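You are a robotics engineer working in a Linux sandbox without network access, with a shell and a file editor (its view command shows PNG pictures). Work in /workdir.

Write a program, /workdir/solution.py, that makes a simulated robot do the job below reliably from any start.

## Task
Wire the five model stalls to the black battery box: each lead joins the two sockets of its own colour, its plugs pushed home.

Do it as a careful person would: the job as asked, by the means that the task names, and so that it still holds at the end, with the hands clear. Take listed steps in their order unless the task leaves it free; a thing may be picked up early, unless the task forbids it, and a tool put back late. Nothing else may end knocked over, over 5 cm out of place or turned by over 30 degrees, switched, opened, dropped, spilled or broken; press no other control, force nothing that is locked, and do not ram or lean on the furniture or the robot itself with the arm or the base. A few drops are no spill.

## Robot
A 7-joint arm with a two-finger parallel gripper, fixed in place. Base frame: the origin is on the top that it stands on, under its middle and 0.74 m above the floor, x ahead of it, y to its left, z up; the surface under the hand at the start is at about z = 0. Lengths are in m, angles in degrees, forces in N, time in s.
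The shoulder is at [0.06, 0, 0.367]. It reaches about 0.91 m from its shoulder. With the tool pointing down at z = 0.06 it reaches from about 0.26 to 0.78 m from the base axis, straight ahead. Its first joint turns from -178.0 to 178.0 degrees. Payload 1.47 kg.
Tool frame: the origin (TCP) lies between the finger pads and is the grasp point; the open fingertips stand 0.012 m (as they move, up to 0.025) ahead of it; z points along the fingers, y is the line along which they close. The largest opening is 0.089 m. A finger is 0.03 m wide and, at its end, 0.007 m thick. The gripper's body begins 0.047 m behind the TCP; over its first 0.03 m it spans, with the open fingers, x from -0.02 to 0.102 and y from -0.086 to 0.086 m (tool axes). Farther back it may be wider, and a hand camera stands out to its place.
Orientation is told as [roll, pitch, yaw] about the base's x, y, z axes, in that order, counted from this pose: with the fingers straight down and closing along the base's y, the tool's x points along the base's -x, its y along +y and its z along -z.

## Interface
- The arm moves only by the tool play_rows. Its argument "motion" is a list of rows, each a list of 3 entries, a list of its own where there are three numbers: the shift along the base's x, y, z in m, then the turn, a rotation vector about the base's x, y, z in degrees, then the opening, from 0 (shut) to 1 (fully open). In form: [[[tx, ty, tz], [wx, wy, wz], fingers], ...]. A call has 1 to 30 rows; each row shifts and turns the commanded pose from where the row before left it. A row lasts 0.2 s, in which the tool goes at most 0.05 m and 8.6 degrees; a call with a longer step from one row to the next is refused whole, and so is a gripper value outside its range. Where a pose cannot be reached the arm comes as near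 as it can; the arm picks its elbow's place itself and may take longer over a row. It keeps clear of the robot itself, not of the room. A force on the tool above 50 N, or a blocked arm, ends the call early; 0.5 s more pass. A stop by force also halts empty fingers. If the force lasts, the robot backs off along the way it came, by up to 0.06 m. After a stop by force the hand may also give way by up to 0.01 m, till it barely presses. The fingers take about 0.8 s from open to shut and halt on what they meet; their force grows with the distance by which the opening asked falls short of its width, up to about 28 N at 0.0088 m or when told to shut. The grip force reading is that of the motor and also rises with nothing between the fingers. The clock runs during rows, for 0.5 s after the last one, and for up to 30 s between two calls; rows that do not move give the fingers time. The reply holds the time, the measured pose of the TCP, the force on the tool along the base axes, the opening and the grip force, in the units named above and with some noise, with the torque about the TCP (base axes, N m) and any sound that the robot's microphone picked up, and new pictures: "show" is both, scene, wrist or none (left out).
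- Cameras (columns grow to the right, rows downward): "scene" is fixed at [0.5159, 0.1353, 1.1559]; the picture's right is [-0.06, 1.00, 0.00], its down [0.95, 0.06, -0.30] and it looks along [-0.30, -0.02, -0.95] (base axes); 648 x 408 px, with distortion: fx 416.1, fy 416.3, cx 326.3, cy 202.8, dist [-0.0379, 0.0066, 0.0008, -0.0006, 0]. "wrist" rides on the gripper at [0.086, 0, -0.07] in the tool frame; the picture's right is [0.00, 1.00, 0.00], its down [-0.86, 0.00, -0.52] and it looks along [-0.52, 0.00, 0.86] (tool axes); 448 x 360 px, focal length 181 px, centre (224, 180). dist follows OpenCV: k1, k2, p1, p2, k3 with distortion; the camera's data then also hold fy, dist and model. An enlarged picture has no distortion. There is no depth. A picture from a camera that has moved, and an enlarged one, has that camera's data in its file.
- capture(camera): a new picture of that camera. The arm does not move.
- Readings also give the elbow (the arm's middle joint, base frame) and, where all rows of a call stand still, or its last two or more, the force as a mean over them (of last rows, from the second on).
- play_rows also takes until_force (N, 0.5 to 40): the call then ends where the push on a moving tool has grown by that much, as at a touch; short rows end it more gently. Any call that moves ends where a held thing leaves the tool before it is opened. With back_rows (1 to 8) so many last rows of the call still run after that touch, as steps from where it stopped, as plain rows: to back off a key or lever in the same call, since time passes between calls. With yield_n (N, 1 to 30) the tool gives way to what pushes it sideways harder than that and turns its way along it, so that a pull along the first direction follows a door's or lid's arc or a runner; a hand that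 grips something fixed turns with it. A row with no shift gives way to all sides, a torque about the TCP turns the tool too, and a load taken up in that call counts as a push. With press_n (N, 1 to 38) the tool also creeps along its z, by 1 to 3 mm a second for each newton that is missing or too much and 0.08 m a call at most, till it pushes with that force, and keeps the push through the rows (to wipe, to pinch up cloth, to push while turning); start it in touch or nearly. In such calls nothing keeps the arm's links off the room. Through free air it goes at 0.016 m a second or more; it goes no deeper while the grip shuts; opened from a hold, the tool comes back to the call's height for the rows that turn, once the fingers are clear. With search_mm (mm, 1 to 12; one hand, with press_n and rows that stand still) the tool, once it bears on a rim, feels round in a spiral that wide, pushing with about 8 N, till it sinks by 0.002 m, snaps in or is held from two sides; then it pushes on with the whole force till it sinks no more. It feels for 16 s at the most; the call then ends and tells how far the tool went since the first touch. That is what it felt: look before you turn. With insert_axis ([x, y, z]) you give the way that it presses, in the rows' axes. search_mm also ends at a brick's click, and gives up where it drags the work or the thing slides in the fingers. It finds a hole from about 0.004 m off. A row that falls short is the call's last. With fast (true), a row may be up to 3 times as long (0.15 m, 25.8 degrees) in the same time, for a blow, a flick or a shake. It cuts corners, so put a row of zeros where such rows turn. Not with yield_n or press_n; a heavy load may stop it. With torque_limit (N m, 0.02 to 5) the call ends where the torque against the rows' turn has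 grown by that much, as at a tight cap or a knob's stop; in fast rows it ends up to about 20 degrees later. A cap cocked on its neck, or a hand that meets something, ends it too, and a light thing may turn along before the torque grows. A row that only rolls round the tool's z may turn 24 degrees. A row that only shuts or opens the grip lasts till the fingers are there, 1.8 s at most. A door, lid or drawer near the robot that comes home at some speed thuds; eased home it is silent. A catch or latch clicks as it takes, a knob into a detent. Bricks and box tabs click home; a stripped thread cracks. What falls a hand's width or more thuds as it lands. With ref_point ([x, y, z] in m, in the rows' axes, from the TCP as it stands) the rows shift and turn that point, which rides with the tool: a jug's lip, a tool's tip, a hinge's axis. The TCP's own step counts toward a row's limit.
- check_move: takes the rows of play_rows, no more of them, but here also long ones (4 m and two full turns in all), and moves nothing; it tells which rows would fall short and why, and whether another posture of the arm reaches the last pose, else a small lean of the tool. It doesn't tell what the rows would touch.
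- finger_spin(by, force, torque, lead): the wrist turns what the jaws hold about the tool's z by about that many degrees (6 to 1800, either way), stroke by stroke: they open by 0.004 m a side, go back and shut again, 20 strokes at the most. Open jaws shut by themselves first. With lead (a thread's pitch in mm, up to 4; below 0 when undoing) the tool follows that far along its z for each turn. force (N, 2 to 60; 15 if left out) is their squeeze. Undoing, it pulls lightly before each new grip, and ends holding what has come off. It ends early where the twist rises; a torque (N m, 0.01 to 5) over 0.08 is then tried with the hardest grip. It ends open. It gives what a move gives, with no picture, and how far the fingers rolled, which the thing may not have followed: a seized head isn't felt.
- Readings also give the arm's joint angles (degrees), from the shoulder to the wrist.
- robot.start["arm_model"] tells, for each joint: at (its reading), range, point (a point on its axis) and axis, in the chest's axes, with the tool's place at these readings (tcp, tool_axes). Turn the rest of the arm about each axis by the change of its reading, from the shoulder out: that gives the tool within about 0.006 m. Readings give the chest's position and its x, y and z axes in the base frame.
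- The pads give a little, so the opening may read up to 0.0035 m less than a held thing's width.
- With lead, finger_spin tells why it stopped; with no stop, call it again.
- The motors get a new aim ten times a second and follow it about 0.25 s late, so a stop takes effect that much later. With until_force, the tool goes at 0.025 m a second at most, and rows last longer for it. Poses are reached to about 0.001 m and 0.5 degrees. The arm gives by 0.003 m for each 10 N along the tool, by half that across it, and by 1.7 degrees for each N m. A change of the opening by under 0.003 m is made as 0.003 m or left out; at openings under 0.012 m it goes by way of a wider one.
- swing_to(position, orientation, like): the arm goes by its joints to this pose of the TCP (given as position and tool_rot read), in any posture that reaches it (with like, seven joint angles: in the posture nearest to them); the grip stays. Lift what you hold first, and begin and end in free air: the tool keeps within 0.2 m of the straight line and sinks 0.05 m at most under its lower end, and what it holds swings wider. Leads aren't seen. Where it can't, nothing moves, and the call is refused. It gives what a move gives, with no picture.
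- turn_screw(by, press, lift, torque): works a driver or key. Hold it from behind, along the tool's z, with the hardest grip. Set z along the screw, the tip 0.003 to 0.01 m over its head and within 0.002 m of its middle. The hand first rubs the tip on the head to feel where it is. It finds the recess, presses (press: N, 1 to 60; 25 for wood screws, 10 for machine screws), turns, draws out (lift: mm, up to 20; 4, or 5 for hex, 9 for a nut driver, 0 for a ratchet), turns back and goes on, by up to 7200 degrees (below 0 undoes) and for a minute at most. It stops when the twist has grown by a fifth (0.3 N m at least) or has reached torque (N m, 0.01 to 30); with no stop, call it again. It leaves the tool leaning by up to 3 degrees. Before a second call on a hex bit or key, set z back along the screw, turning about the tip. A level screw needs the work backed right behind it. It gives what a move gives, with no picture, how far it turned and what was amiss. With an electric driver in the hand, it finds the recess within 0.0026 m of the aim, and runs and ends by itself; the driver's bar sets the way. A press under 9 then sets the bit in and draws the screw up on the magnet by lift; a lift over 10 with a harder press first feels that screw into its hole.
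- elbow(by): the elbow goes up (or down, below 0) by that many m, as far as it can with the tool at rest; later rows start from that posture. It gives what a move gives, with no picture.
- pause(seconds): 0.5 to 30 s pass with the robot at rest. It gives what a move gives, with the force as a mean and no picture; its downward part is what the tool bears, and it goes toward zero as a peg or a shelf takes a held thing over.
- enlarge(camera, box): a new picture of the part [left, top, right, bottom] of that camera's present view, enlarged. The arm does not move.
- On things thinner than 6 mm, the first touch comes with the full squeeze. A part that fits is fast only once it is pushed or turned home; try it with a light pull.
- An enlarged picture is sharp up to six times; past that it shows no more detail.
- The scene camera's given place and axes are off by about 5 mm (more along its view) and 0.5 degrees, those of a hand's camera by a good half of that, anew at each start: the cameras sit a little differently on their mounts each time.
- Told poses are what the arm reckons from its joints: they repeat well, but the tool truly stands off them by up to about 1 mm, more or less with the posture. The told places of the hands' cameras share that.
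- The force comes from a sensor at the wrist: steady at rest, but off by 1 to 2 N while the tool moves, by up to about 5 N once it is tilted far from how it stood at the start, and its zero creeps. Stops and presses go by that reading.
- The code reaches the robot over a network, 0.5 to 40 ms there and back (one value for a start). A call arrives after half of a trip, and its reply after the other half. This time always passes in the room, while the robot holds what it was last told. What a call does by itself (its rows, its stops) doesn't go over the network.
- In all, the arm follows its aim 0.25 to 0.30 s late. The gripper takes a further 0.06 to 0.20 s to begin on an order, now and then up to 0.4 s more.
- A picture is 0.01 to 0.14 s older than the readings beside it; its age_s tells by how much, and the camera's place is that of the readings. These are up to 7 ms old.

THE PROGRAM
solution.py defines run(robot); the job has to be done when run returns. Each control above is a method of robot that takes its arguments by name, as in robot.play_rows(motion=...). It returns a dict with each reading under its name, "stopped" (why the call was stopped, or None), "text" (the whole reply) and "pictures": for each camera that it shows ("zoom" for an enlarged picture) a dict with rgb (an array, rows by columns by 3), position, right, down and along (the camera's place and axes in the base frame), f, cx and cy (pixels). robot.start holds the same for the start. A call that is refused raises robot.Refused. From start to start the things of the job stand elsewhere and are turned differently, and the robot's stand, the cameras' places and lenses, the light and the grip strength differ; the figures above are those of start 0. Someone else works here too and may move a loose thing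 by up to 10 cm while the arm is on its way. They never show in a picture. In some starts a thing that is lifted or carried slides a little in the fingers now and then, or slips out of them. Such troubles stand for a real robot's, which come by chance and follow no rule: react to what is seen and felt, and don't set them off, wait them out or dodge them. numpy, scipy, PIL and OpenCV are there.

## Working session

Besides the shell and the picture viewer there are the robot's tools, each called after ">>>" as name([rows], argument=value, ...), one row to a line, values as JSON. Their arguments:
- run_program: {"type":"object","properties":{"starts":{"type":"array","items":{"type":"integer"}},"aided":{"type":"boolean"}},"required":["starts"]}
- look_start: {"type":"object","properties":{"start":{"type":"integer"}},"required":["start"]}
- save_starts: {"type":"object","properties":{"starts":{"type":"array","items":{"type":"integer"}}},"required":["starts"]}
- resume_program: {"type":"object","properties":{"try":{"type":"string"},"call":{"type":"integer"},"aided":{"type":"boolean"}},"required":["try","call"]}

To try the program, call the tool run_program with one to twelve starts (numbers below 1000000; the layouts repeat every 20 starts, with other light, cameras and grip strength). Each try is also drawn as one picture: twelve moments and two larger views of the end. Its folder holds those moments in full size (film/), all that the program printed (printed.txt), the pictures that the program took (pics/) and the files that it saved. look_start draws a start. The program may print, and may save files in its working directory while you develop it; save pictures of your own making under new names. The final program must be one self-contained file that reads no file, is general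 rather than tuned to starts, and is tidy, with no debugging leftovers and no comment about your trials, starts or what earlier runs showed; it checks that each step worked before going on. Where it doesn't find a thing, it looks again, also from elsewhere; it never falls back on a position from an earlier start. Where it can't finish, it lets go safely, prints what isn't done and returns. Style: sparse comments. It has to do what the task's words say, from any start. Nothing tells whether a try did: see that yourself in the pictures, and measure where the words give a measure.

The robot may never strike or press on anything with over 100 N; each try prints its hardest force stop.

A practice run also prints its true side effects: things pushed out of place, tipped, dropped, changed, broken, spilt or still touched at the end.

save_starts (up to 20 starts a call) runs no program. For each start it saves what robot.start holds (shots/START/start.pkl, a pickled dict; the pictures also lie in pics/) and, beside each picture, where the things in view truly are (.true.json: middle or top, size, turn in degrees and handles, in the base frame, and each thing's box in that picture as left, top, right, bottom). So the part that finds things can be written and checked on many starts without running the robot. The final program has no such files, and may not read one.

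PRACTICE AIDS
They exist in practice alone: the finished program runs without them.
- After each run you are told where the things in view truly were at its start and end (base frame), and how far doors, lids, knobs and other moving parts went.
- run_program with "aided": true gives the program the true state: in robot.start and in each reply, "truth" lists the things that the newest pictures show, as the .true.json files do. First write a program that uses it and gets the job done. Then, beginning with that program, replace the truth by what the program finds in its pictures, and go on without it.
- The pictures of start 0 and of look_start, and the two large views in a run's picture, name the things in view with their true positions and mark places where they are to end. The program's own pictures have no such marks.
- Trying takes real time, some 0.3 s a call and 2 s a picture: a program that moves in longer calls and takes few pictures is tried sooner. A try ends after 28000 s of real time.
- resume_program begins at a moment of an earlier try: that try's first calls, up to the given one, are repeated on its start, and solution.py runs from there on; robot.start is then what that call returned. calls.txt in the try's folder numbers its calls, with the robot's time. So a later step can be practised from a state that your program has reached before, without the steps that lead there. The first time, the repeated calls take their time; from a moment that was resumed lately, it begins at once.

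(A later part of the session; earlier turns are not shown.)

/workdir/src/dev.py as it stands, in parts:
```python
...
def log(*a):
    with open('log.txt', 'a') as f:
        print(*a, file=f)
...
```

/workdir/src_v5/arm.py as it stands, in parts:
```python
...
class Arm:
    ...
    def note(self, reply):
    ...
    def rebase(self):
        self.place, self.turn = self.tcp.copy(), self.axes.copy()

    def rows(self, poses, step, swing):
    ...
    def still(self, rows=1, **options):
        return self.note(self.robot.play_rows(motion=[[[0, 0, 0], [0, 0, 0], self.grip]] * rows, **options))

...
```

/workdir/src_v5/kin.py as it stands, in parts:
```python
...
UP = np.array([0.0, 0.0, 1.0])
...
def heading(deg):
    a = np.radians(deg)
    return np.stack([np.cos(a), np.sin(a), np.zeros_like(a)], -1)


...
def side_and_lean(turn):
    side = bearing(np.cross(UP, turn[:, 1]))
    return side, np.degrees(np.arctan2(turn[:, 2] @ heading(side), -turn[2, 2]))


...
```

View /workdir/v/a.png

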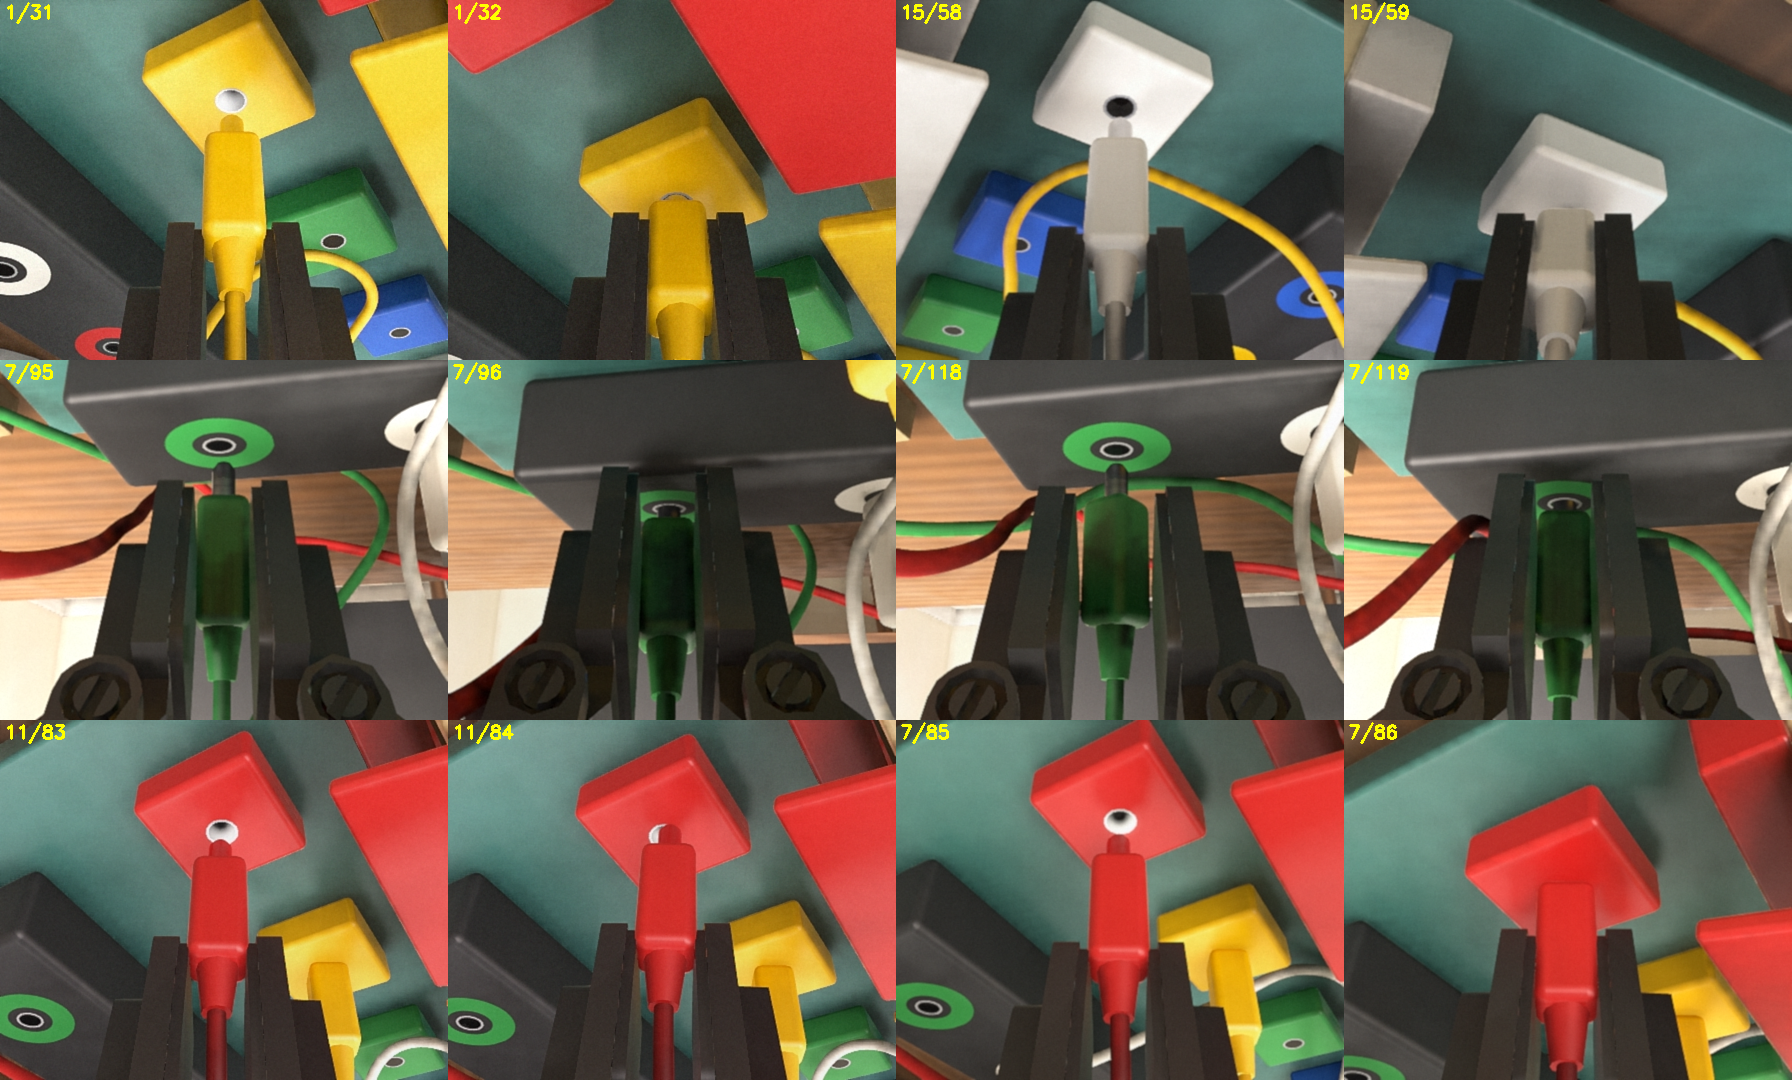

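```bash
cd /workdir; python3 lg.py 024_start1 1 | tail -42 | cut -c1-170; sed -n '1,3p' runs/024_start1/calls.txt; cat build.py; cat exp9.py | head -30
```

```text
 # 138 play_ 184.1 [0.2638, 0.1584, 0.0881] [ 42 4 -2 161 -11 27 -12] 0.012 [0.2, 0.0, 0.0] g 27.9 
 # 139 play_ u8} 186.7 [0.2642, 0.1597, 0.0843] [ 42 5 -2 161 -11 26 -12] 0.012 [-0.4, -0.3, 3.1] g 28.2 STOP 10: ed; the commanded po
contact [-0.4 -0.4 -2.3] [-0.4 -1. 0. ] 
 # 140 play_ 187.9 [0.2654, 0.16, 0.0879] [ 42 4 -2 161 -10 27 -14] 0.012 [0.3, 0.0, -0.1] g 28.7 
 # 141 play_ u8} 190.5 [0.2659, 0.1599, 0.084] [ 42 5 -2 161 -11 26 -13] 0.012 [-0.2, -0.7, 3.0] g 27.9 STOP 10: ed; the commanded po
contact [ 1.3 -0.2 -2.6] [ 1. -0.2 0. ] 
 # 142 play_ 191.7 [0.2637, 0.1605, 0.0879] [ 42 4 -2 161 -9 27 -13] 0.012 [0.4, 0.0, 0.0] g 27.7 
 # 143 play_ u8} 194.5 [0.2643, 0.1607, 0.0835] [ 42 5 -2 161 -11 26 -12] 0.012 [0.4, -0.9, 3.4] g 28.0 STOP 12: ed; the commanded po
contact [-0.3 0.6 -3.1] [-1. 0.6 0. ] 
 # 144 play_ u18} 197.4 [0.2654, 0.1625, 0.0805] [ 42 6 -2 161 -12 25 -12] 0.012 [2.7, 0.6, 1.9] g 28.0 STOP 12: ed; the commanded po
push 18 [ 0.8 2.4 -6.1] 
 # 145 play_ u25} 200.5 [0.2658, 0.1633, 0.0781] [ 42 6 -2 161 -12 24 -12] 0.012 [0.9, -0.1, 2.9] g 27.6 STOP 13: ed; the commanded po
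push 25 [ 1.2 3.2 -8.5] 
 # 146 play_ u32} 203.7 [0.2676, 0.1654, 0.0756] [ 42 7 -2 161 -12 23 -12] 0.012 [-4.0, -2.4, 31.0] g 27.6 
push 32 [ 3. 5.3 -11. ] 
 # 147 play_ u32} 206.3 [0.269, 0.1678, 0.0657] [ 42 10 -2 160 -13 20 -11] 0.012 [-1.5, 2.8, 26.4] g 28.6 
push 32 [ 4.4 7.7 -20.9] 
DEPTH False vis -15.7/0.20 true 6 pic 32
 # 149 play_ 208.7 [0.2656, 0.163, 0.0817] [ 42 6 -2 161 -11 25 -12] 0.012 [0.2, -0.1, 0.2] g 27.7 
 # 150 play_ 210.7 [0.2654, 0.1605, 0.1516] [ 42 -12 -1 161 -7 42 -16] 0.012 [0.2, 0.1, -0.1] g 28.1 
 HELD (16.9,-0.0,32.7,13) prior 0.25 0.29 true(8.0,-0.3,18.3,25) tiperr 16.5 da -12 prior (16.9,-0.0,32.7,13) near (18.9,1.7,31.8,21) far (17.8,2.0,36.9,5) lean -12 side 
 # 152 play_ 212.2 [0.2654, 0.1603, 0.1512] [ 42 -11 -1 161 -7 41 -16] 0.012 [0.2, -0.1, -0.2] g 27.7 
track [3, 4, 5, 6, 7, 8, 9] 7 [ 0.1 -0.6 0.5] merr[0.5 0.5] 0.3 at [0.261, 0.103]
 HELD (16.9,-0.0,32.7,13) prior 0.27 0.28 true(8.1,-0.4,17.9,25) tiperr 16.9 da -12 prior (16.9,-0.0,32.7,13) near (18.2,3.4,34.2,16) far (17.7,2.4,36.9,6) lean -12 side 
STUCK the yellow plug is not to be made out in the fingers
 # 157 play_ u3.5} 214.5 [0.2649, 0.1606, 0.1721] [ 42 -16 -1 160 -6 47 -17] 0.012 [0.1, -0.1, 0.0] g 28.1 
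 # 158 play_ u3.5} 215.9 [0.2655, 0.1603, 0.1936] [ 42 -19 -1 159 -6 52 -18] 0.012 [0.2, -0.1, 0.1] g 27.6 
 # 159 play_ u3.5} 217.3 [0.2655, 0.1604, 0.2142] [ 42 -22 -1 157 -5 56 -18] 0.012 [0.3, -0.1, -0.2] g 27.8 
 # 160 play_ u3.5} 218.7 [0.2652, 0.1601, 0.2353] [ 42 -25 0 156 -5 61 -18] 0.012 [0.4, 0.0, -0.1] g 27.9 
 # 161 play_ u3.5} 222.3 [0.28, 0.085, 0.2342] [ 29 -34 -8 162 -6 61 -4] 0.012 [0.5, -0.4, 0.0] g 27.7 
 # 162 play_ u3.5} 225.9 [0.2973, 0.0136, 0.2343] [ 14 -37 -12 164 -7 59 12] 0.012 [0.3, 0.3, -0.2] g 27.4 
 # 163 play_ u3.5} 229.4 [0.3193, -0.0563, 0.2334] [ 0 -33 -14 162 -8 53 29] 0.012 [0.2, -0.1, 0.0] g 28.3 
 # 164 play_ u3.5} 233.0 [0.345, -0.1271, 0.2327] [-10 -24 -14 156 -8 47 50] 0.012 [0.0, 0.0, 0.1] g 27.9 
 # 165 play_ u3.5} 235.0 [0.3457, -0.1276, 0.1978] [-10 -18 -15 158 -7 39 49] 0.012 [0.1, -0.2, 0.1] g 27.9 
 # 166 play_ u3.5} 237.1 [0.3453, -0.1276, 0.1623] [ -9 -11 -16 160 -6 31 48] 0.012 [0.1, 0.0, 0.2] g 27.7 
 # 167 play_ u3.5} 239.1 [0.3453, -0.1276, 0.1271] [ -8 -3 -17 161 -2 22 45] 0.012 [0.0, -0.3, 0.0] g 28.0 
 # 168 play_ u3.5} 241.1 [0.3452, -0.1276, 0.0921] [ -8 6 -15 161 6 14 39] 0.012 [-0.1, -0.2, 0.2] g 28.1 
 # 169 play_ u2.5} 244.0 [0.3461, -0.1275, 0.0547] [-14 16 -6 159 17 6 31] 0.012 [-0.8, 0.0, 2.3] g 27.3 STOP 12: ed; the commanded po
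 # 170 play_ 245.0 [0.3452, -0.1271, 0.0545] [-14 16 -6 159 17 6 31] 0.0199 [-0.1, -0.4, 0.2] g 0.0 
 # 171 play_ u3.5} 248.4 [0.3455, -0.1272, 0.1244] [ -7 -2 -18 161 -2 21 45] 0.0199 [0.0, -0.2, 0.1] g 0.0 
 # 173 play_ u3.5} 254.0 [0.3451, -0.1275, 0.2495] [ -8 -26 -16 154 -9 51 51] 0.0199 [0.0, -0.2, -0.2] g 0.0 
1:yellow [8] 102.7
1 2.5 s swing_to
2 2.5 s capture
3 4.3 s swing_to
import sys
final='final' in sys.argv
names=open('order.txt').read().split()
s=''.join(open(f'src/{n}.py').read() for n in names)
if final: s=''.join(l for l in s.splitlines(True) if '# DEV' not in l)
else: s+=open('src/dev.py').read()
for a in sys.argv[1:]:
    if a.endswith('.py'): s+=open(a).read()
open('solution.py','w').write(s); compile(s,'solution.py','exec'); print(len(s.splitlines()),'lines')
import symtable,builtins
top=symtable.symtable(s,'s','exec'); known={x.get_name() for x in top.get_symbols() if x.is_assigned() or x.is_imported() or x.is_namespace()}|set(dir(builtins))
def walk(t):
    for x in t.get_symbols():
        if x.is_referenced() and x.is_global() and x.get_name() not in known: print('UNDEFINED',x.get_name(),'in',t.get_name())
    for c in t.get_children(): walk(c)
walk(top)

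VARS = [(90, -0.021, 0.0, -40), (90, -0.023, 0.0, -40), (90, -0.019, 0.0, -40), (90, -0.022, 0.0, -45), (90, -0.02, 0.0, -35), (95, -0.021, 0.0, -45), (85, -0.02, 0.0, -40)]
def pin_axis(a): return np.array([np.sin(np.radians(a)), 0, np.cos(np.radians(a))])
def true_hold(job, colour, tag, sign=0):
    a = job.arm
    job.view(a.tcp + a.axes @ np.array([0.003, 0, 0.026]), 5.0)
    T = [t for t in TRUTH['now'] if t['name'] == colour + ' plug']
    t = min(T, key=lambda t: np.linalg.norm(np.array(t['centre']) - a.tcp))
    side, lean = side_and_lean(a.axes)
    ang = min([t['tilt'] - lean, -t['tilt'] - lean], key=lambda x: abs(x - sign))
    c = (np.array(t['centre']) - a.tcp) @ a.axes + 0.001 * pin_axis(ang)
    log('  held', tag, (c * 1000).round(1), 'a', round(ang, 1), 'tilt', t['tilt'], 'lean', round(lean, 1), 'world', t['centre'], 'pic', TRUTH['n'] - 1)
    return Hold(c * [1, 0, 1], ang)
def do_plug(job, colour, var):
    arm, terrain = job.arm, job.terrain
    a0, ahead, width, L0 = var; sink = L0; s_end, a_end = -8, 15
    plugs = sorted(job.find(colour), key=lambda p: np.linalg.norm(p.centre[:2] - job.pose[:2]))
    plug, holes, anchor = plugs[0], job.holes(), job.anchor(colour)
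    other = anchor if anchor is not None else plugs[1].centre if plugs[1:] else plug.centre - 0.1 * plug.axis
    socket = min(job.empty(colour), key=lambda k: np.linalg.norm(holes[k] - other))
    job.redraw(but=plug)
    for a in (a0,):
        hold = hold_at(a, ahead)
        g = job.grasps(plug, hold)
        if g: break
    else: raise Stuck('no grasp')
    fingers = arm.fingers; arm.fingers = lambda w: fingers(w or width)
    try: hold = job.pick(colour, plug, hold, *g[0][1:])
    finally: arm.fingers = fingers
    arm.still(3)
```

```bash
cd /workdir; python3 lg.py 024_start1 1 | grep -n "" | sed -n '38,52p' | cut -c1-200; python3 lg.py 024_start1 1 | grep -B7 -m1 "^contact" | cut -c1-200; sed -n 130,139p runs/024_start1/calls.txt; python3 lg.py 024_start11 1 | grep -B5 -m1 "^contact" | cut -c1-200;  python3 lg.py 024_start7 1 | grep -B5 -m1 "^contact" | cut -c1-200; python3 lg.py 024_start15 3 | grep -B5 -m1 "^contact" | cut -c1-200; cat src/kin.py | head -50
```

```text
38: # 112 play_ u3.5} 157.1 [0.2692, 0.1053, 0.1431] [ 28 10 -10 143 12 68 6] 0.012 [0.5, -0.1, 0.1] g 17.1 
39: HELD (24.6,0.1,16.8,95) near 0.51 0.51 true(23.6,-0.5,17.6,94) tiperr 1.6 da 1 prior (23.8,0.8,16.7,94) near (24.6,0.1,16.8,95) far (24.6,0.1,16.8,95) lean -40 side 2 pic 26
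40:track [0, 2, 3, 4] 4 [ 0.5 -0.2 -0.3] merr[-0.5 -0.3] 0.4 at [0.262, 0.104]
41: # 115 play_ u3.5} 158.9 [0.2696, 0.1039, 0.1188] [ 28 14 -10 143 13 63 5] 0.012 [0.7, -0.2, 0.1] g 16.9 
42: # 116 play_ u3.5} 160.3 [0.2693, 0.1039, 0.0985] [ 28 18 -9 143 14 60 4] 0.012 [0.5, 0.2, 0.2] g 17.4 
43: # 117 play_ u3} 161.8 [0.2814, 0.1041, 0.0987] [ 27 19 -9 140 14 61 3] 0.012 [0.3, -0.1, 0.1] g 17.5 
44: # 118 play_ u14} 164.8 [0.3009, 0.1051, 0.1201] [ 30 2 -10 154 9 44 10] 0.012 [-3.1, -0.5, 4.9] g 15.7 
45:PIVOT [-3.1, -0.5, 4.9] False [ 0.5 0.4 -1.4]
46: # 119 play_ u5} 165.6 [0.3013, 0.1053, 0.1202] [ 30 2 -10 154 9 44 10] 0.012 [-3.4, -1.7, 4.2] g 15.5 
47: # 120 play_ 167.6 [0.2915, 0.1049, 0.1623] [ 29 -8 -9 155 6 52 13] 0.012 [0.5, 0.0, 0.0] g 15.6 
48: HELD (16.6,0.2,32.2,12) far 0.45 0.58 true(16.5,0.2,32.6,12) tiperr 0.4 da -0 prior (15.4,0.1,30.5,17) near (15.6,-0.1,33.4,15) far (16.6,0.2,32.2,12) lean -20 side 3 pic 28
49: # 123 play_ u3.5} 168.6 [0.2915, 0.1048, 0.162] [ 29 -8 -9 155 6 52 13] 0.012 [0.3, 0.2, 0.0] g 15.5 
50: # 124 play_ u3.5} 169.4 [0.2915, 0.1048, 0.1621] [ 29 -8 -9 155 6 52 13] 0.012 [0.5, 0.2, 0.0] g 15.4 
51: # 125 play_ u3.5} 170.2 [0.2915, 0.1048, 0.1621] [ 29 -8 -9 155 6 52 13] 0.012 [0.4, 0.1, -0.1] g 15.3 
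52: # 126 play_ u3.5} 170.9 [0.2915, 0.1048, 0.1621] [ 29 -8 -9 155 6 52 13] 0.012 [0.6, 0.1, -0.1] g 15.7 
 HELD (16.9,-0.2,32.7,13) near 0.51 0.51 true(16.3,-0.5,32.4,12) tiperr 0.8 da 0 prior (16.6,0.2,32.2,12) near (16.9,-0.2,32.7,13) far (16.9,-0.2,32.7,13) lean -12 side 63 pic
 # 134 play_ 178.9 [0.2649, 0.1594, 0.0918] [ 42 3 -3 161 -10 28 -14] 0.012 [0.3, 0.0, 0.2] g 28.4 
 HELD (16.9,-0.0,32.7,13) near 0.55 0.55 true(16.2,0.3,33.1,13) tiperr 0.7 da -0 prior (16.9,-0.2,32.7,13) near (16.9,-0.0,32.7,13) far (16.9,-0.0,32.7,13) lean -13 side 63 pi
track [6] 1 [-0.1 0.1 -0.1] merr[-0.5 0.1] 0.3 at [0.262, 0.104]
 odd 0.63 61
 # 136 play_ 180.3 [0.265, 0.1596, 0.0884] [ 42 4 -3 161 -10 27 -14] 0.012 [0.3, 0.0, 0.1] g 28.0 
 # 137 play_ u8} 182.9 [0.2649, 0.1609, 0.0842] [ 42 5 -2 161 -10 26 -13] 0.012 [-0.1, -0.5, 2.6] g 28.4 STOP 10: ed; the commanded po
contact [ 0.3 0.8 -2.4] [0. 0. 0.] 
130 190.5 s play_rows
131 191.7 s play_rows
132 194.5 s play_rows
133 197.4 s play_rows
134 200.5 s play_rows
135 203.7 s play_rows
136 206.3 s play_rows
137 206.3 s enlarge
138 208.7 s play_rows
139 210.7 s play_rows
 HELD (13.4,0.5,32.4,15) near 0.56 0.58 true(13.0,0.1,33.7,15) tiperr 1.7 da 1 prior (13.8,0.7,32.0,15) near (13.4,0.5,32.4,15) far (13.0,0.5,32.9,17) lean -16 side 57 pic 33
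track [6, 7] 2 [-0.1 -0.6 -0.9] merr[-0.3 -1.4] -0.1 at [0.25, 0.094]
 odd 0.72 61
 # 149 play_ 191.2 [0.2603, 0.1527, 0.088] [ 54 4 -14 160 -7 30 -10] 0.0121 [0.1, 0.0, -0.3] g 16.3 
 # 150 play_ u8} 193.7 [0.2602, 0.1527, 0.0845] [ 53 6 -13 160 -6 30 -11] 0.0121 [-0.1, -0.6, 2.6] g 16.9 STOP 9: ed; the commanded pos
contact [-0.2 0.1 -1.3] [0. 0. 0.] 
 HELD (15.2,0.0,32.4,16) near 0.53 0.55 true(14.5,-0.4,33.8,16) tiperr 1.6 da 0 prior (15.2,0.1,32.4,16) near (15.2,0.0,32.4,16) far (15.7,0.0,31.7,16) lean -16 side -50 pic 3
track [5, 6] 2 [-0.2 0.1 1.4] merr[-0.3 0.3] -0.1 at [0.265, 0.087]
 odd 0.61 61
 # 124 play_ 169.9 [0.2712, -0.0371, 0.0895] [-11 -2 -4 168 20 28 17] 0.012 [0.1, 0.2, -0.1] g 17.3 
 # 125 play_ u8} 172.4 [0.2713, -0.037, 0.0836] [-11 0 -3 168 21 27 16] 0.012 [0.2, 0.3, -1.1] g 17.7 STOP 10: ed; the commanded po
contact [ 0.3 -0.4 -2.8] [0. 0. 0.] 
 HELD (15.9,-0.3,32.6,16) near 0.50 0.50 true(15.1,0.2,33.6,16) tiperr 1.4 da 0 prior (15.6,-0.2,32.8,16) near (15.9,-0.3,32.6,16) far (15.8,-0.3,32.7,16) lean -16 side -58 pi
track [5, 7] 2 [ 0.8 -0.4 -2.2] merr[ 0.8 -0.6] 0.3 at [0.265, 0.002]
 odd 0.45 61
 # 256 play_ 366.1 [0.278, -0.1208, 0.088] [-26 4 -6 160 15 31 12] 0.012 [-0.1, 0.1, -0.9] g 27.9 
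 # 257 play_ u8} 368.7 [0.2778, -0.1219, 0.0846] [-26 6 -6 160 15 31 12] 0.012 [-0.2, 0.3, 2.1] g 27.4 STOP 10: ed; the commanded po
contact [ 0.4 -0.7 -2.1] [0. 0. 0.] 
from collections import namedtuple

import numpy as np
import cv2
from scipy.optimize import least_squares, linear_sum_assignment
from scipy.spatial.transform import Rotation

UP = np.array([0.0, 0.0, 1.0])
TOOL_DOWN = np.diag([-1.0, 1.0, -1.0])
POLE = np.array([-0.10, 0.168])


def unit(v):
    return v / np.linalg.norm(v, axis=-1, keepdims=True)


def heading(deg):
    a = np.radians(deg)
    return np.stack([np.cos(a), np.sin(a), np.zeros_like(a)], -1)


def bearing(v):
    return np.degrees(np.arctan2(v[..., 1], v[..., 0]))


def wrap(deg):
    return (deg + 180.0) % 360.0 - 180.0


def tool_axes(side, lean):
    """Hand with its camera toward the bearing `side`, the fingers swung that way by `lean`."""
    angles = np.stack(np.broadcast_arrays(lean, side - 180.0), -1)
    turns = Rotation.from_euler("yz", angles.reshape(-1, 2), degrees=True).as_matrix() @ TOOL_DOWN
    return turns.reshape(angles.shape[:-1] + (3, 3))


def side_and_lean(turn):
    side = bearing(np.cross(UP, turn[:, 1]))
    return side, np.degrees(np.arctan2(turn[:, 2] @ heading(side), -turn[2, 2]))


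class Kinematics:
    def __init__(self, start):
        model = start["arm_model"]
        chest = np.array(start["chest position"])
        self.zero = np.radians(model["at"])
        self.low, self.high = np.radians(model["range"]).T
        self.points = np.array(model["point"]) + chest
        self.axes = unit(np.array(model["axis"]))
        self.tcp = np.array(model["tcp"]) + chest
```

```bash
cd /workdir; grep " 180.3 s" runs/024_start1/calls.txt; grep " 191.2 s" runs/024_start11/calls.txt; grep " 169.9 s" runs/024_start7/calls.txt;  grep " 366.1 s" runs/024_start15/calls.txt; for s in 1 4 7 11 13 15; do grep -o " g [0-9.]*" runs/024_start$s/log.txt | awk '{printf "%d\n",$2/2+.5}' | sort -n | uniq -c | awk '$1>15{printf "%d:%d ",$2*2,$1}'; echo; done
cat > exp10.py <<'E'

TOUCH = {180.3: (0.2646, 0.1601, 0.0866), 191.2: (0.2604, 0.1526, 0.0858), 169.9: (0.2710, -0.0366, 0.0864), 366.1: (0.2774, -0.1212, 0.0867)}
class A2(Arm):
    def __init__(self, robot):
        self.robot = robot; self.grip, self.heard = 0.0, ""; self.note(robot.start); self.rebase()
def run(robot):
    arm = A2(robot); touch = np.array(TOUCH[round(robot.start['time'], 1)]); side = side_and_lean(arm.axes)[0]
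    R = np.array([heading(side), heading(side + 90), UP]); turn0 = arm.axes.copy()
    f = lambda a, n=1: '(' + ','.join(f'{x:.{n}f}' for x in a) + ')'
    arm.still(3); f0, m0 = np.array(arm.state['ft_force']), np.array(arm.state['moment'])
    def show(tag):
        F = R @ (np.array(arm.state['ft_force']) - f0)
        log(tag, 'cmd', f(R @ (arm.place - touch) * 1000), 'at', f(R @ (arm.tcp - touch) * 1000), 'F', f(F), 'M', f(R @ (np.array(arm.state['moment']) - m0) * 1000, 0),
            'rot', f(R @ Rotation.from_matrix(arm.axes @ turn0.T).as_rotvec(degrees=True)), arm.heard, arm.state['stopped'] or '')
        return F
    def go(x, y, z, tag='', step=0.002):
        p = touch + np.array([x, y, z]) / 1000 @ R
        arm.note(robot.play_rows(motion=arm.rows([(p, arm.turn)], step, 7.0) + [[[0, 0, 0], [0, 0, 0], 0.0]] * 2)); arm.place = p
        return show(tag)
    def wiggle(x, y, z, r, n=2):
        ps = [touch + (np.array([x, y, z]) + r * heading(a)) / 1000 @ R for a in np.arange(0.0, 360.0 * n + 1, 60)] + [touch + np.array([x, y, z]) / 1000 @ R] * 3
        arm.note(robot.play_rows(motion=arm.rows([(p, arm.turn) for p in ps], 0.01, 7.0))); arm.place = ps[-1]
        return show(f'wig{r}')
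    log(robot.start['text'][:600])
    for x, y in ((0, 0), (-0.8, 0), (0.8, 0), (0, 0.8), (0, -0.8)):
        log('--- probe', x, y); go(x, y, 2)
        for z in np.arange(0, -8, -0.8):
            if go(x, y, z)[2] > 6.5: break
        go(x, y, z + 1.6, 'up'); go(x, y, 2, 'up')
    log('--- wiggle'); go(0, 0, 2)
    for z in np.arange(0, -8, -0.8):
        if go(0, 0, z)[2] > 6.5: break
    for r in (0.6, 1.2, 2.0): F = wiggle(0, 0, z, r)
    for _ in range(6):
        z -= max(0.5, (14 - F[2]) / 3.3); go(0, 0, z); F = wiggle(0, 0, z, 1.2)
        if 'snap' in arm.heard: break
E
python3 build.py exp10.py
```

```text
125 180.3 s play_rows
138 191.2 s play_rows
124 169.9 s play_rows
256 366.1 s play_rows
0:204 16:75 18:150 28:146 
0:178 16:67 18:121 28:100 
0:171 16:122 18:103 28:221 
0:198 14:41 16:147 18:74 28:161 
0:305 16:51 18:58 28:164 
0:190 16:85 18:116 28:145 
1652 lines
```

```bash
cd /workdir; for s in 1 4 7 11 13 15; do python3 - <<E
import re
L=open('runs/024_start$s/log.txt').read().split('=====')[1:]
out=[]
for b in L:
    l=b.splitlines()
    i=[k for k,x in enumerate(l) if x.startswith('contact')]
    if i and 'PIVOT' in b:
        g=[float(m.group(1)) for x in l[:i[0]] for m in [re.search(r' g ([\d.]+)',x)] if m]
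        out.append(f"{l[0].split()[0][0]}:{g[-1]:.0f}/{len(i)}")
print($s,out)
E
done; python3 lg.py 024_start11 1 | grep -A22 "^PIVOT" | cut -c1-150
```

```text
1 ['y:28/4', 'w:27/8', 'r:16/1', 'g:17/1', 'b:18/1']
4 ['y:17/3', 'w:17/1', 'r:17/1', 'g:18/1']
7 ['w:18/6', 'y:28/1', 'r:17/6', 'b:17/1']
11 ['y:17/9', 'w:28/1', 'r:28/13', 'g:17/1']
13 ['y:29/1', 'g:28/1', 'r:17/1']
15 ['y:16/1', 'w:27/4', 'w:28/1', 'r:18/1', 'g:28/1']
PIVOT [-5.4, 0.3, -0.8] False [3.1 0.2 0.7]
 # 132 play_ u5} 176.8 [0.2911, 0.0912, 0.1199] [ 44 0 -27 157 10 43 12] 0.0121 [-5.2, 0.2, -0.9] g 17.4 
 # 133 play_ 178.8 [0.2809, 0.0921, 0.1616] [ 42 -12 -26 158 2 51 19] 0.0121 [0.1, -0.4, -0.4] g 16.5 
 HELD (14.3,0.7,31.8,16) near 0.57 0.57 true(13.1,0.0,33.1,16) tiperr 1.8 da 0 prior (14.3,0.0,32.4,17) near (14.3,0.7,31.8,16) far (14.3,0.7,31.8,16)
 # 136 play_ u3.5} 179.9 [0.2809, 0.0921, 0.1614] [ 42 -12 -26 158 2 51 19] 0.0121 [0.2, -0.4, -0.3] g 17.1 
 # 137 play_ u3.5} 180.6 [0.2809, 0.0921, 0.1614] [ 42 -12 -26 158 2 51 19] 0.0121 [0.0, -0.5, -0.4] g 17.4 
 # 138 play_ u3.5} 181.4 [0.2809, 0.0921, 0.1614] [ 42 -12 -26 158 2 51 19] 0.0121 [0.1, -0.4, -0.4] g 17.1 
 # 139 play_ u3.5} 182.2 [0.2809, 0.0921, 0.1614] [ 42 -12 -26 158 2 51 19] 0.0121 [0.1, -0.5, -0.5] g 16.9 
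 # 140 play_ u3.5} 183.5 [0.2751, 0.1074, 0.1591] [ 45 -11 -22 158 -1 51 13] 0.0121 [0.1, -0.5, -0.3] g 17.2 
 # 141 play_ u3.5} 184.7 [0.2691, 0.1226, 0.1565] [ 48 -11 -19 158 -4 50 6] 0.0121 [0.3, -0.4, -0.3] g 16.9 
 # 142 play_ u3.5} 185.9 [0.2643, 0.1376, 0.1539] [ 51 -10 -16 159 -6 48 -2] 0.0121 [0.1, -0.2, -0.4] g 16.8 
 # 143 play_ u3.5} 187.1 [0.2591, 0.1528, 0.1511] [ 54 -10 -14 159 -9 46 -9] 0.0121 [0.2, -0.6, -0.3] g 17.0 
 # 144 play_ 187.9 [0.2596, 0.153, 0.1513] [ 54 -10 -14 159 -9 46 -9] 0.0121 [0.1, -0.3, -0.3] g 17.4 
track [3, 4, 6, 7, 8, 9] 6 [ 0.3 -0.2 -0.9] merr[-0.2 -0.9] -0.1 at [0.25, 0.094]
 HELD (13.8,0.7,32.0,15) near 0.53 0.53 true(12.9,-0.5,33.0,16) tiperr 1.2 da -1 prior (14.3,0.7,31.8,16) near (13.8,0.7,32.0,15) far (13.6,0.7,32.3,1
 # 147 play_ 190.0 [0.2599, 0.1521, 0.091] [ 54 4 -14 160 -7 31 -10] 0.0121 [0.2, -0.1, -0.4] g 17.4 
 HELD (13.4,0.5,32.4,15) near 0.56 0.58 true(13.0,0.1,33.7,15) tiperr 1.7 da 1 prior (13.8,0.7,32.0,15) near (13.4,0.5,32.4,15) far (13.0,0.5,32.9,17)
track [6, 7] 2 [-0.1 -0.6 -0.9] merr[-0.3 -1.4] -0.1 at [0.25, 0.094]
 odd 0.72 61
 # 149 play_ 191.2 [0.2603, 0.1527, 0.088] [ 54 4 -14 160 -7 30 -10] 0.0121 [0.1, 0.0, -0.3] g 16.3 
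 # 150 play_ u8} 193.7 [0.2602, 0.1527, 0.0845] [ 53 6 -13 160 -6 30 -11] 0.0121 [-0.1, -0.6, 2.6] g 16.9 STOP 9: ed; the commanded pos
contact [-0.2 0.1 -1.3] [0. 0. 0.] 
 # 151 play_ 194.9 [0.2602, 0.1514, 0.087] [ 53 5 -14 160 -7 30 -10] 0.0121 [0.3, 0.0, -0.5] g 17.1 
```

>>> resume_program(try="024_start1", call=125)

```text
start 1: the program crashed; ended at 177 s after 0 calls; force stops 0; side effects: yellow lead b is still touched; picture: runs/025_start1/film.png
truly, at the start (base frame, m): red lead middle [0.331, 0.415, 0.016]; red plug middle [0.209, 0.436, 0.02], turned -90.0 degrees; red plug middle [0.209, 0.394, 0.02], turned -90.0 degrees; yellow lead middle [0.318, -0.143, 0.016]; yellow plug middle [0.2, -0.108, 0.02], turned -97.0 degrees; yellow plug middle [0.196, -0.15, 0.02], turned -97.0 degrees; green lead middle [0.309, -0.226, 0.016]; green plug middle [0.191, -0.191, 0.02], turned -97.0 degrees; green plug middle [0.186, -0.233, 0.02], turned -97.0 degrees; blue lead middle [0.331, 0.495, 0.016]; blue plug middle [0.209, 0.516, 0.02], turned -90.0 degrees; blue plug middle [0.209, 0.474, 0.02], turned -90.0 degrees; white lead middle [0.331, 0.335, 0.016]; white plug middle [0.209, 0.356, 0.02], turned -90.0 degrees; white plug middle [0.209, 0.314, 0.02], turned -90.0 degrees; model stall street middle [0.262, 0.104, 0.04], turned -88.0 degrees
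truly, at the end (base frame, m): red lead middle [0.331, 0.415, 0.016]; red plug middle [0.209, 0.436, 0.02], turned -90.0 degrees; red plug middle [0.209, 0.394, 0.02], turned -90.0 degrees; yellow lead middle [0.232, 0.087, 0.066]; yellow plug middle [0.194, 0.049, 0.056], turned 122.0 degrees; yellow plug middle [0.268, 0.168, 0.055], turned 152.0 degrees; green lead middle [0.309, -0.226, 0.016]; blue lead middle [0.331, 0.495, 0.016]; blue plug middle [0.209, 0.516, 0.02], turned -90.0 degrees; blue plug middle [0.209, 0.474, 0.02], turned -90.0 degrees; white lead middle [0.331, 0.335, 0.016]; white plug middle [0.209, 0.356, 0.02], turned -90.0 degrees; white plug middle [0.209, 0.314, 0.02], turned -90.0 degrees; model stall street middle [0.262, 0.104, 0.04], turned -88.0 degrees; wide lead board middle [0.305, 0.415, 0.007], turned -90.0 degrees; narrow lead board middle [0.288, -0.182, 0.007], turned -97.0 degrees
Traceback (most recent call last):
  File "solution.py", line 1623, in run
    arm = A2(robot); touch = np.array(TOUCH[round(robot.start['time'], 1)]); side = side_and_lean(arm.axes)[0]
                                      ~~~~~^^^^^^^^^^^^^^^^^^^^^^^^^^^^^^^
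KeyError: 176.8
```

```bash
cd /workdir; sed -i 's/np.array(TOUCH\[round(robot.start\[.time.\], 1)\])/np.array(min(TOUCH.values(), key=lambda t: np.linalg.norm(t - arm.tcp)))/' exp10.py; python3 build.py exp10.py; python3 lg.py 024_start1 1 | grep -A22 "^PIVOT" | cut -c1-150 | sed -n 10,18p
```

```text
1652 lines
 # 128 play_ u3.5} 173.4 [0.2761, 0.1324, 0.157] [ 35 -10 -3 158 -1 48 0] 0.012 [0.3, 0.0, 0.0] g 15.5 
 # 129 play_ u3.5} 174.5 [0.2696, 0.1458, 0.1538] [ 38 -11 -1 159 -4 45 -8] 0.012 [0.4, -0.1, -0.1] g 15.6 
 # 130 play_ u3.5} 175.7 [0.2644, 0.1593, 0.1512] [ 43 -11 -3 161 -7 42 -16] 0.012 [0.3, -0.2, -0.2] g 15.4 
 # 131 play_ 177.0 [0.2644, 0.1596, 0.1511] [ 43 -11 -3 161 -7 42 -16] 0.012 [0.3, -0.1, -0.1] g 27.6 
track [3, 4, 5, 6, 7, 8, 9] 7 [ 0. 0.2 -2.5] merr[-0.4 -0. ] 0.3 at [0.262, 0.104]
 HELD (16.9,-0.2,32.7,13) near 0.51 0.51 true(16.3,-0.5,32.4,12) tiperr 0.8 da 0 prior (16.6,0.2,32.2,12) near (16.9,-0.2,32.7,13) far (16.9,-0.2,32.7
 # 134 play_ 178.9 [0.2649, 0.1594, 0.0918] [ 42 3 -3 161 -10 28 -14] 0.012 [0.3, 0.0, 0.2] g 28.4 
 HELD (16.9,-0.0,32.7,13) near 0.55 0.55 true(16.2,0.3,33.1,13) tiperr 0.7 da -0 prior (16.9,-0.2,32.7,13) near (16.9,-0.0,32.7,13) far (16.9,-0.0,32.
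track [6] 1 [-0.1 0.1 -0.1] merr[-0.5 0.1] 0.3 at [0.262, 0.104]
```

>>> resume_program(try="024_start1", call=125)

```text
start 1: the program ran to its end; ended at 286 s after 70 calls; force stops 0; side effects: yellow lead b is still touched; picture: runs/026_start1/film.png
truly, at the start (base frame, m): red lead middle [0.331, 0.415, 0.016]; red plug middle [0.209, 0.436, 0.02], turned -90.0 degrees; red plug middle [0.209, 0.394, 0.02], turned -90.0 degrees; yellow lead middle [0.318, -0.143, 0.016]; yellow plug middle [0.2, -0.108, 0.02], turned -97.0 degrees; yellow plug middle [0.196, -0.15, 0.02], turned -97.0 degrees; green lead middle [0.309, -0.226, 0.016]; green plug middle [0.191, -0.191, 0.02], turned -97.0 degrees; green plug middle [0.186, -0.233, 0.02], turned -97.0 degrees; blue lead middle [0.331, 0.495, 0.016]; blue plug middle [0.209, 0.516, 0.02], turned -90.0 degrees; blue plug middle [0.209, 0.474, 0.02], turned -90.0 degrees; white lead middle [0.331, 0.335, 0.016]; white plug middle [0.209, 0.356, 0.02], turned -90.0 degrees; white plug middle [0.209, 0.314, 0.02], turned -90.0 degrees; model stall street middle [0.262, 0.104, 0.04], turned -88.0 degrees
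truly, at the end (base frame, m): red lead middle [0.331, 0.415, 0.016]; red plug middle [0.209, 0.436, 0.02], turned -90.0 degrees; red plug middle [0.209, 0.394, 0.02], turned -90.0 degrees; yellow lead middle [0.233, 0.088, 0.065]; yellow plug middle [0.194, 0.049, 0.056], turned 123.0 degrees; yellow plug middle [0.27, 0.169, 0.047], turned 153.0 degrees; green lead middle [0.309, -0.226, 0.016]; blue lead middle [0.331, 0.495, 0.016]; blue plug middle [0.209, 0.516, 0.02], turned -90.0 degrees; blue plug middle [0.209, 0.474, 0.02], turned -90.0 degrees; white lead middle [0.331, 0.335, 0.016]; white plug middle [0.209, 0.356, 0.02], turned -90.0 degrees; white plug middle [0.209, 0.314, 0.02], turned -90.0 degrees; model stall street middle [0.262, 0.104, 0.04], turned -88.0 degrees; wide lead board middle [0.305, 0.415, 0.007], turned -90.0 degrees; narrow lead board middle [0.288, -0.182, 0.007], turned -97.0 degrees
```

```bash
cd /workdir; cut -c1-700 runs/026_start1/log.txt
```

```text
time: 176.8
position: [0.2647, 0.1598, 0.0896]
tool_rot: [-0.1, -12.6, -117.5]
ft_force: [0.3, 0.1, -0.1]
moment: [-0.02, 0.06, -0.01]
opening: 0.012
finger_force: 27.7
joint angles: [41.6, 3.5, -1.6, 161.1, -10.1, 27.5, -13.1]
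elbow: [0.114, 0.0458, 0.6559]
joints allow a turn about the tool's z of: [190.0, -160.0]
chest position: [-0.0001, -0.0, 0.367]
chest axes: [[1.0, 0.0, 0.0], [0.0, 1.0, 0.0], [0.0, 0.0, 1.0]]
--- probe 0 0
 cmd (0.0,0.0,2.0) at (0.0,0.1,1.8) F (-0.2,-0.0,0.2) M (14,-27,-10) rot (0.0,0.0,0.0)  
 cmd (0.0,0.0,0.0) at (0.4,-0.3,-0.7) F (0.4,-0.8,0.9) M (1,-45,-10) rot (-0.1,-0.1,0.0)  
 cmd (0.0,0.0,-0.8) at (0.2,-0.2,-0.7) F (0.7,-1.0,1.1) M (-25,-81,-10) rot (-0.1,-0.1,0.0)  
 cmd (0.0,0.0,-1.6) at (0.2,-0.1,-1.3) F (-0.3,-0.5,3.1) M (23,-44,-10) rot (-0.1,-0.0,0.0)  
 cmd (0.0,0.0,-2.4) at (0.4,-0.4,-1.9) F (-0.7,-0.1,4.9) M (5,-31,0) rot (0.0,0.0,0.0)  
 cmd (0.0,0.0,-3.2) at (0.4,0.0,-2.1) F (-1.0,-1.6,5.9) M (-107,-11,-10) rot (-0.2,0.0,-0.1)  
 cmd (0.0,0.0,-4.0) at (0.5,-0.2,-2.3) F (-1.3,-0.2,6.6) M (-17,-32,0) rot (-0.1,-0.0,0.0)  
up cmd (0.0,0.0,-2.4) at (0.5,-0.3,-2.3) F (-0.3,-0.0,4.0) M (-17,-32,0) rot (0.0,0.0,0.0)  
up cmd (0.0,0.0,2.0) at (-0.0,0.1,1.6) F (-0.1,-0.0,0.0) M (22,0,0) rot (0.0,0.0,0.0)  
--- probe -0.8 0
 cmd (-0.8,0.0,2.0) at (-0.9,0.1,1.7) F (-0.2,-0.0,0.1) M (14,-27,-10) rot (0.0,0.0,0.0)  
 cmd (-0.8,0.0,0.0) at (-0.8,-0.2,-0.4) F (0.2,-0.2,0.4) M (-26,-36,-10) rot (-0.1,-0.1,0.0)  
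 cmd (-0.8,0.0,-0.8) at (-0.7,-0.1,-0.9) F (-0.4,-0.1,2.1) M (-13,-40,0) rot (0.0,0.0,0.0)  
 cmd (-0.8,0.0,-1.6) at (-0.8,-0.3,-1.3) F (-0.7,0.2,3.0) M (-27,-14,0) rot (0.0,0.0,0.0)  
 cmd (-0.8,0.0,-2.4) at (-0.6,-0.2,-1.8) F (-1.2,0.3,4.9) M (-4,-36,0) rot (0.0,0.0,0.0)  
 cmd (-0.8,0.0,-3.2) at (-0.6,-0.2,-1.8) F (-1.1,0.2,4.9) M (14,-27,0) rot (0.0,0.0,0.0)  
 cmd (-0.8,0.0,-4.0) at (-0.5,-0.1,-2.3) F (-1.7,-0.1,7.1) M (5,-9,-10) rot (-0.1,-0.0,0.0)  
up cmd (-0.8,0.0,-2.4) at (-0.6,-0.2,-2.3) F (-1.0,0.0,4.0) M (10,-40,0) rot (0.0,0.0,0.0)  
up cmd (-0.8,0.0,2.0) at (-0.8,-0.2,1.7) F (-0.3,-0.1,0.4) M (32,-40,-10) rot (0.0,0.0,0.0)  
--- probe 0.8 0
 cmd (0.8,-0.0,2.0) at (0.7,-0.1,1.7) F (-0.4,-0.2,0.3) M (37,-49,-10) rot (0.0,0.0,0.0)  
 cmd (0.8,-0.0,0.0) at (1.1,-0.1,-0.3) F (0.0,0.1,0.9) M (5,-54,0) rot (0.0,0.0,0.0)  
 cmd (0.8,-0.0,-0.8) at (1.0,-0.0,-0.3) F (0.3,0.0,1.1) M (-12,-63,0) rot (0.0,-0.1,-0.0)  
 cmd (0.8,-0.0,-1.6) at (0.9,-0.2,-1.1) F (-0.5,0.1,3.2) M (18,-13,-10) rot (0.0,0.0,0.0)  
 cmd (0.8,-0.0,-2.4) at (1.3,0.0,-1.8) F (-1.1,0.1,5.1) M (32,-40,-10) rot (0.0,0.0,0.0)  
 cmd (0.8,-0.0,-3.2) at (1.3,0.0,-1.8) F (-1.0,0.3,5.0) M (14,-27,-10) rot (0.0,0.0,0.0)  
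 cmd (0.8,-0.0,-4.0) at (1.4,-0.1,-2.1) F (-1.4,0.4,6.4) M (23,-22,0) rot (0.0,0.0,0.0)  
 cmd (0.8,-0.0,-4.8) at (1.2,-0.3,-2.8) F (-1.9,0.7,8.7) M (13,-4,0) rot (-0.0,0.1,0.0)  
up cmd (0.8,-0.0,-3.2) at (1.2,-0.3,-2.7) F (-0.9,0.3,4.4) M (5,-54,0) rot (0.0,0.0,0.0)  
up cmd (0.8,-0.0,2.0) at (0.9,-0.1,1.4) F (-0.4,-0.1,0.2) M (28,-53,-10) rot (0.0,0.0,0.0)  
--- probe 0 0.8
 cmd (-0.0,0.8,2.0) at (-0.2,0.7,1.3) F (-0.2,-0.1,0.1) M (27,-8,-20) rot (0.0,0.0,0.0)  
 cmd (-0.0,0.8,0.0) at (0.2,0.5,-0.1) F (-0.5,-0.4,1.4) M (-101,-109,0) rot (-0.1,-0.0,0.0)  
 cmd (-0.0,0.8,-0.8) at (0.3,0.4,-0.7) F (-0.7,-2.5,1.7) M (-147,-65,-30) rot (-0.3,0.0,-0.0)  
 cmd (-0.0,0.8,-1.6) at (0.3,0.5,-0.7) F (-1.1,-2.8,3.0) M (-160,-38,-30) rot (-0.4,0.0,-0.0)  
 cmd (-0.0,0.8,-2.4) at (0.3,0.6,-1.7) F (-1.2,-1.2,4.3) M (-58,-19,-20) rot (-0.2,-0.0,0.0)  
 cmd (-0.0,0.8,-3.2) at (0.3,0.9,-2.1) F (-1.6,-2.5,5.1) M (-129,-33,-30) rot (-0.3,0.0,-0.0)  
 cmd (-0.0,0.8,-4.0) at (0.3,0.9,-2.2) F (-1.9,-3.0,6.1) M (-120,-29,-40) rot (-0.4,0.0,-0.0)  
 cmd (-0.0,0.8,-4.8) at (0.5,0.4,-2.9) F (-2.1,-0.7,7.9) M (-71,-15,-10) rot (-0.2,0.1,0.0)  
up cmd (-0.0,0.8,-3.2) at (0.4,0.7,-2.8) F (-1.1,-2.5,3.6) M (-169,-43,-30) rot (-0.3,0.0,-0.0)  
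up cmd (-0.0,0.8,2.0) at (-0.2,0.9,1.4) F (-0.3,-0.3,0.3) M (54,-39,-20) rot (0.0,0.0,0.0)  
--- probe 0 -0.8
 cmd (0.0,-0.8,2.0) at (0.1,-0.4,1.2) F (-0.1,-0.0,0.0) M (13,-4,-10) rot (0.0,0.0,0.0)  
 cmd (0.0,-0.8,0.0) at (0.5,-0.2,-0.1) F (-0.3,-0.0,0.1) M (10,-40,0) rot (0.0,0.0,0.0)  
 cmd (0.0,-0.8,-0.8) at (0.4,-0.0,-0.8) F (-0.5,0.8,1.5) M (86,-34,-10) rot (0.1,0.0,0.1)  
 cmd (0.0,-0.8,-1.6) at (0.4,-0.0,-1.1) F (-1.0,0.6,2.8) M (32,-40,0) rot (0.0,0.0,0.0)  
 cmd (0.0,-0.8,-2.4) at (0.4,-0.0,-1.7) F (-1.5,0.7,4.8) M (41,-35,-10) rot (0.0,0.0,0.0)  
 cmd (0.0,-0.8,-3.2) at (0.4,0.0,-2.0) F (-2.0,0.8,6.2) M (59,-48,0) rot (-0.0,0.1,0.0)  
 cmd (0.0,-0.8,-4.0) at (0.5,-0.1,-2.2) F (-2.3,0.9,6.9) M (50,-53,0) rot (-0.0,0.1,0.0)  
up cmd (0.0,-0.8,-2.4) at (0.4,0.0,-2.2) F (-1.0,0.7,4.2) M (36,-26,0) rot (0.0,0.0,0.0)  
up cmd (0.0,-0.8,2.0) at (0.3,0.1,1.2) F (-0.4,0.1,0.3) M (5,-54,0) rot (0.0,0.0,0.0)  
--- wiggle
 cmd (0.0,0.0,2.0) at (0.3,0.0,1.3) F (-0.4,-0.0,0.2) M (10,-62,-10) rot (0.0,0.0,0.0)  
 cmd (0.0,0.0,0.0) at (0.3,0.1,-0.4) F (-0.5,0.2,1.0) M (-13,-40,-10) rot (0.0,0.0,0.0)  
 cmd (0.0,0.0,-0.8) at (0.3,0.0,-0.9) F (-0.8,0.3,2.1) M (-4,-36,-10) rot (0.0,0.0,0.0)  
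 cmd (0.0,0.0,-1.6) at (0.4,0.1,-1.2) F (-1.1,0.3,3.1) M (-4,-36,-10) rot (0.0,0.0,0.0)  
 cmd (0.0,0.0,-2.4) at (0.6,-0.3,-1.8) F (-1.5,0.5,4.7) M (-4,-36,0) rot (0.0,0.0,0.0)  
 cmd (0.0,0.0,-3.2) at (0.6,-0.3,-1.8) F (-1.5,0.5,4.8) M (-8,-49,0) rot (0.0,0.0,0.0)  
 cmd (0.0,0.0,-4.0) at (0.6,-0.3,-2.3) F (-2.1,0.8,6.9) M (-8,-27,10) rot (-0.0,0.1,0.0)  
wig0.6 cmd (0.0,0.0,-4.0) at (0.5,0.1,-2.7) F (-1.9,0.8,7.5) M (23,-44,0) rot (-0.0,-0.0,0.1)  
wig1.2 cmd (0.0,0.0,-4.0) at (0.6,-0.0,-3.0) F (-2.3,0.3,7.3) M (22,0,-10) rot (-0.0,0.1,0.0)  
wig2.0 cmd (0.0,0.0,-4.0) at (0.9,0.1,-3.0) F (-2.1,-1.2,6.6) M (-58,-19,-20) rot (-0.2,0.1,-0.1)  
 cmd (0.0,0.0,-6.2) at (0.9,-0.1,-4.3) F (-2.5,-1.0,9.8) M (-40,-10,-20) rot (-0.2,0.0,-0.1)  
wig1.2 cmd (0.0,0.0,-6.2) at (1.0,-0.3,-4.4) F (-2.1,0.6,7.4) M (10,-40,0) rot (-0.0,0.1,0.0)  
 cmd (0.0,0.0,-8.2) at (0.9,-0.1,-4.6) F (-2.3,-0.2,12.3) M (-35,-63,0) rot (-0.1,-0.1,0.0)  
wig1.2 cmd (0.0,0.0,-8.2) at (1.3,-0.1,-4.9) F (-2.5,-0.0,12.5) M (-40,-32,0) rot (-0.1,-0.1,0.0)  
 cmd (0.0,0.0,-8.7) at (1.3,-0.1,-4.9) F (-2.6,0.0,12.6) M (-35,-63,0) rot (-0.1,-0.1,0.0)  
wig1.2 cmd (0.0,0.0,-8.7) at (1.9,-0.1,-5.2) F (-2.5,0.0,12.5) M (-44,-68,0) rot (-0.1,-0.1,0.0)  
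 cmd (0.0,0.0,-9.2) at (1.9,-0.1,-5.2) F (-2.6,-0.2,12.4) M (-21,-67,0) rot (-0.1,-0.1,0.0)  
wig1.2 cmd (0.0,0.0,-9.2) at (2.1,-0.5,-5.4) F (-1.2,0.6,11.8) M (1,-89,0) rot (-0.1,-0.3,0.0)  
 cmd (0.0,0.0,-9.9) at (2.1,-0.5,-5.4) F (-2.0,0.9,15.0) M (-3,-81,10) rot (-0.1,-0.3,0.0)  
wig1.2 cmd (0.0,0.0,-9.9) at (2.4,-0.8,-5.8) F (-2.3,0.5,14.9) M (5,-54,10) rot (-0.1,-0.2,0.0)  
 cmd (0.0,0.0,-10.4) at (2.4,-0.8,-5.8) F (-2.3,0.5,14.7) M (5,-54,10) rot (-0.1,-0.3,0.0)  
wig1.2 cmd (0.0,0.0,-10.4) at (2.5,-0.5,-5.9) F (-2.0,0.9,14.9) M (10,-40,10) rot (-0.1,-0.3,0.1)  
```

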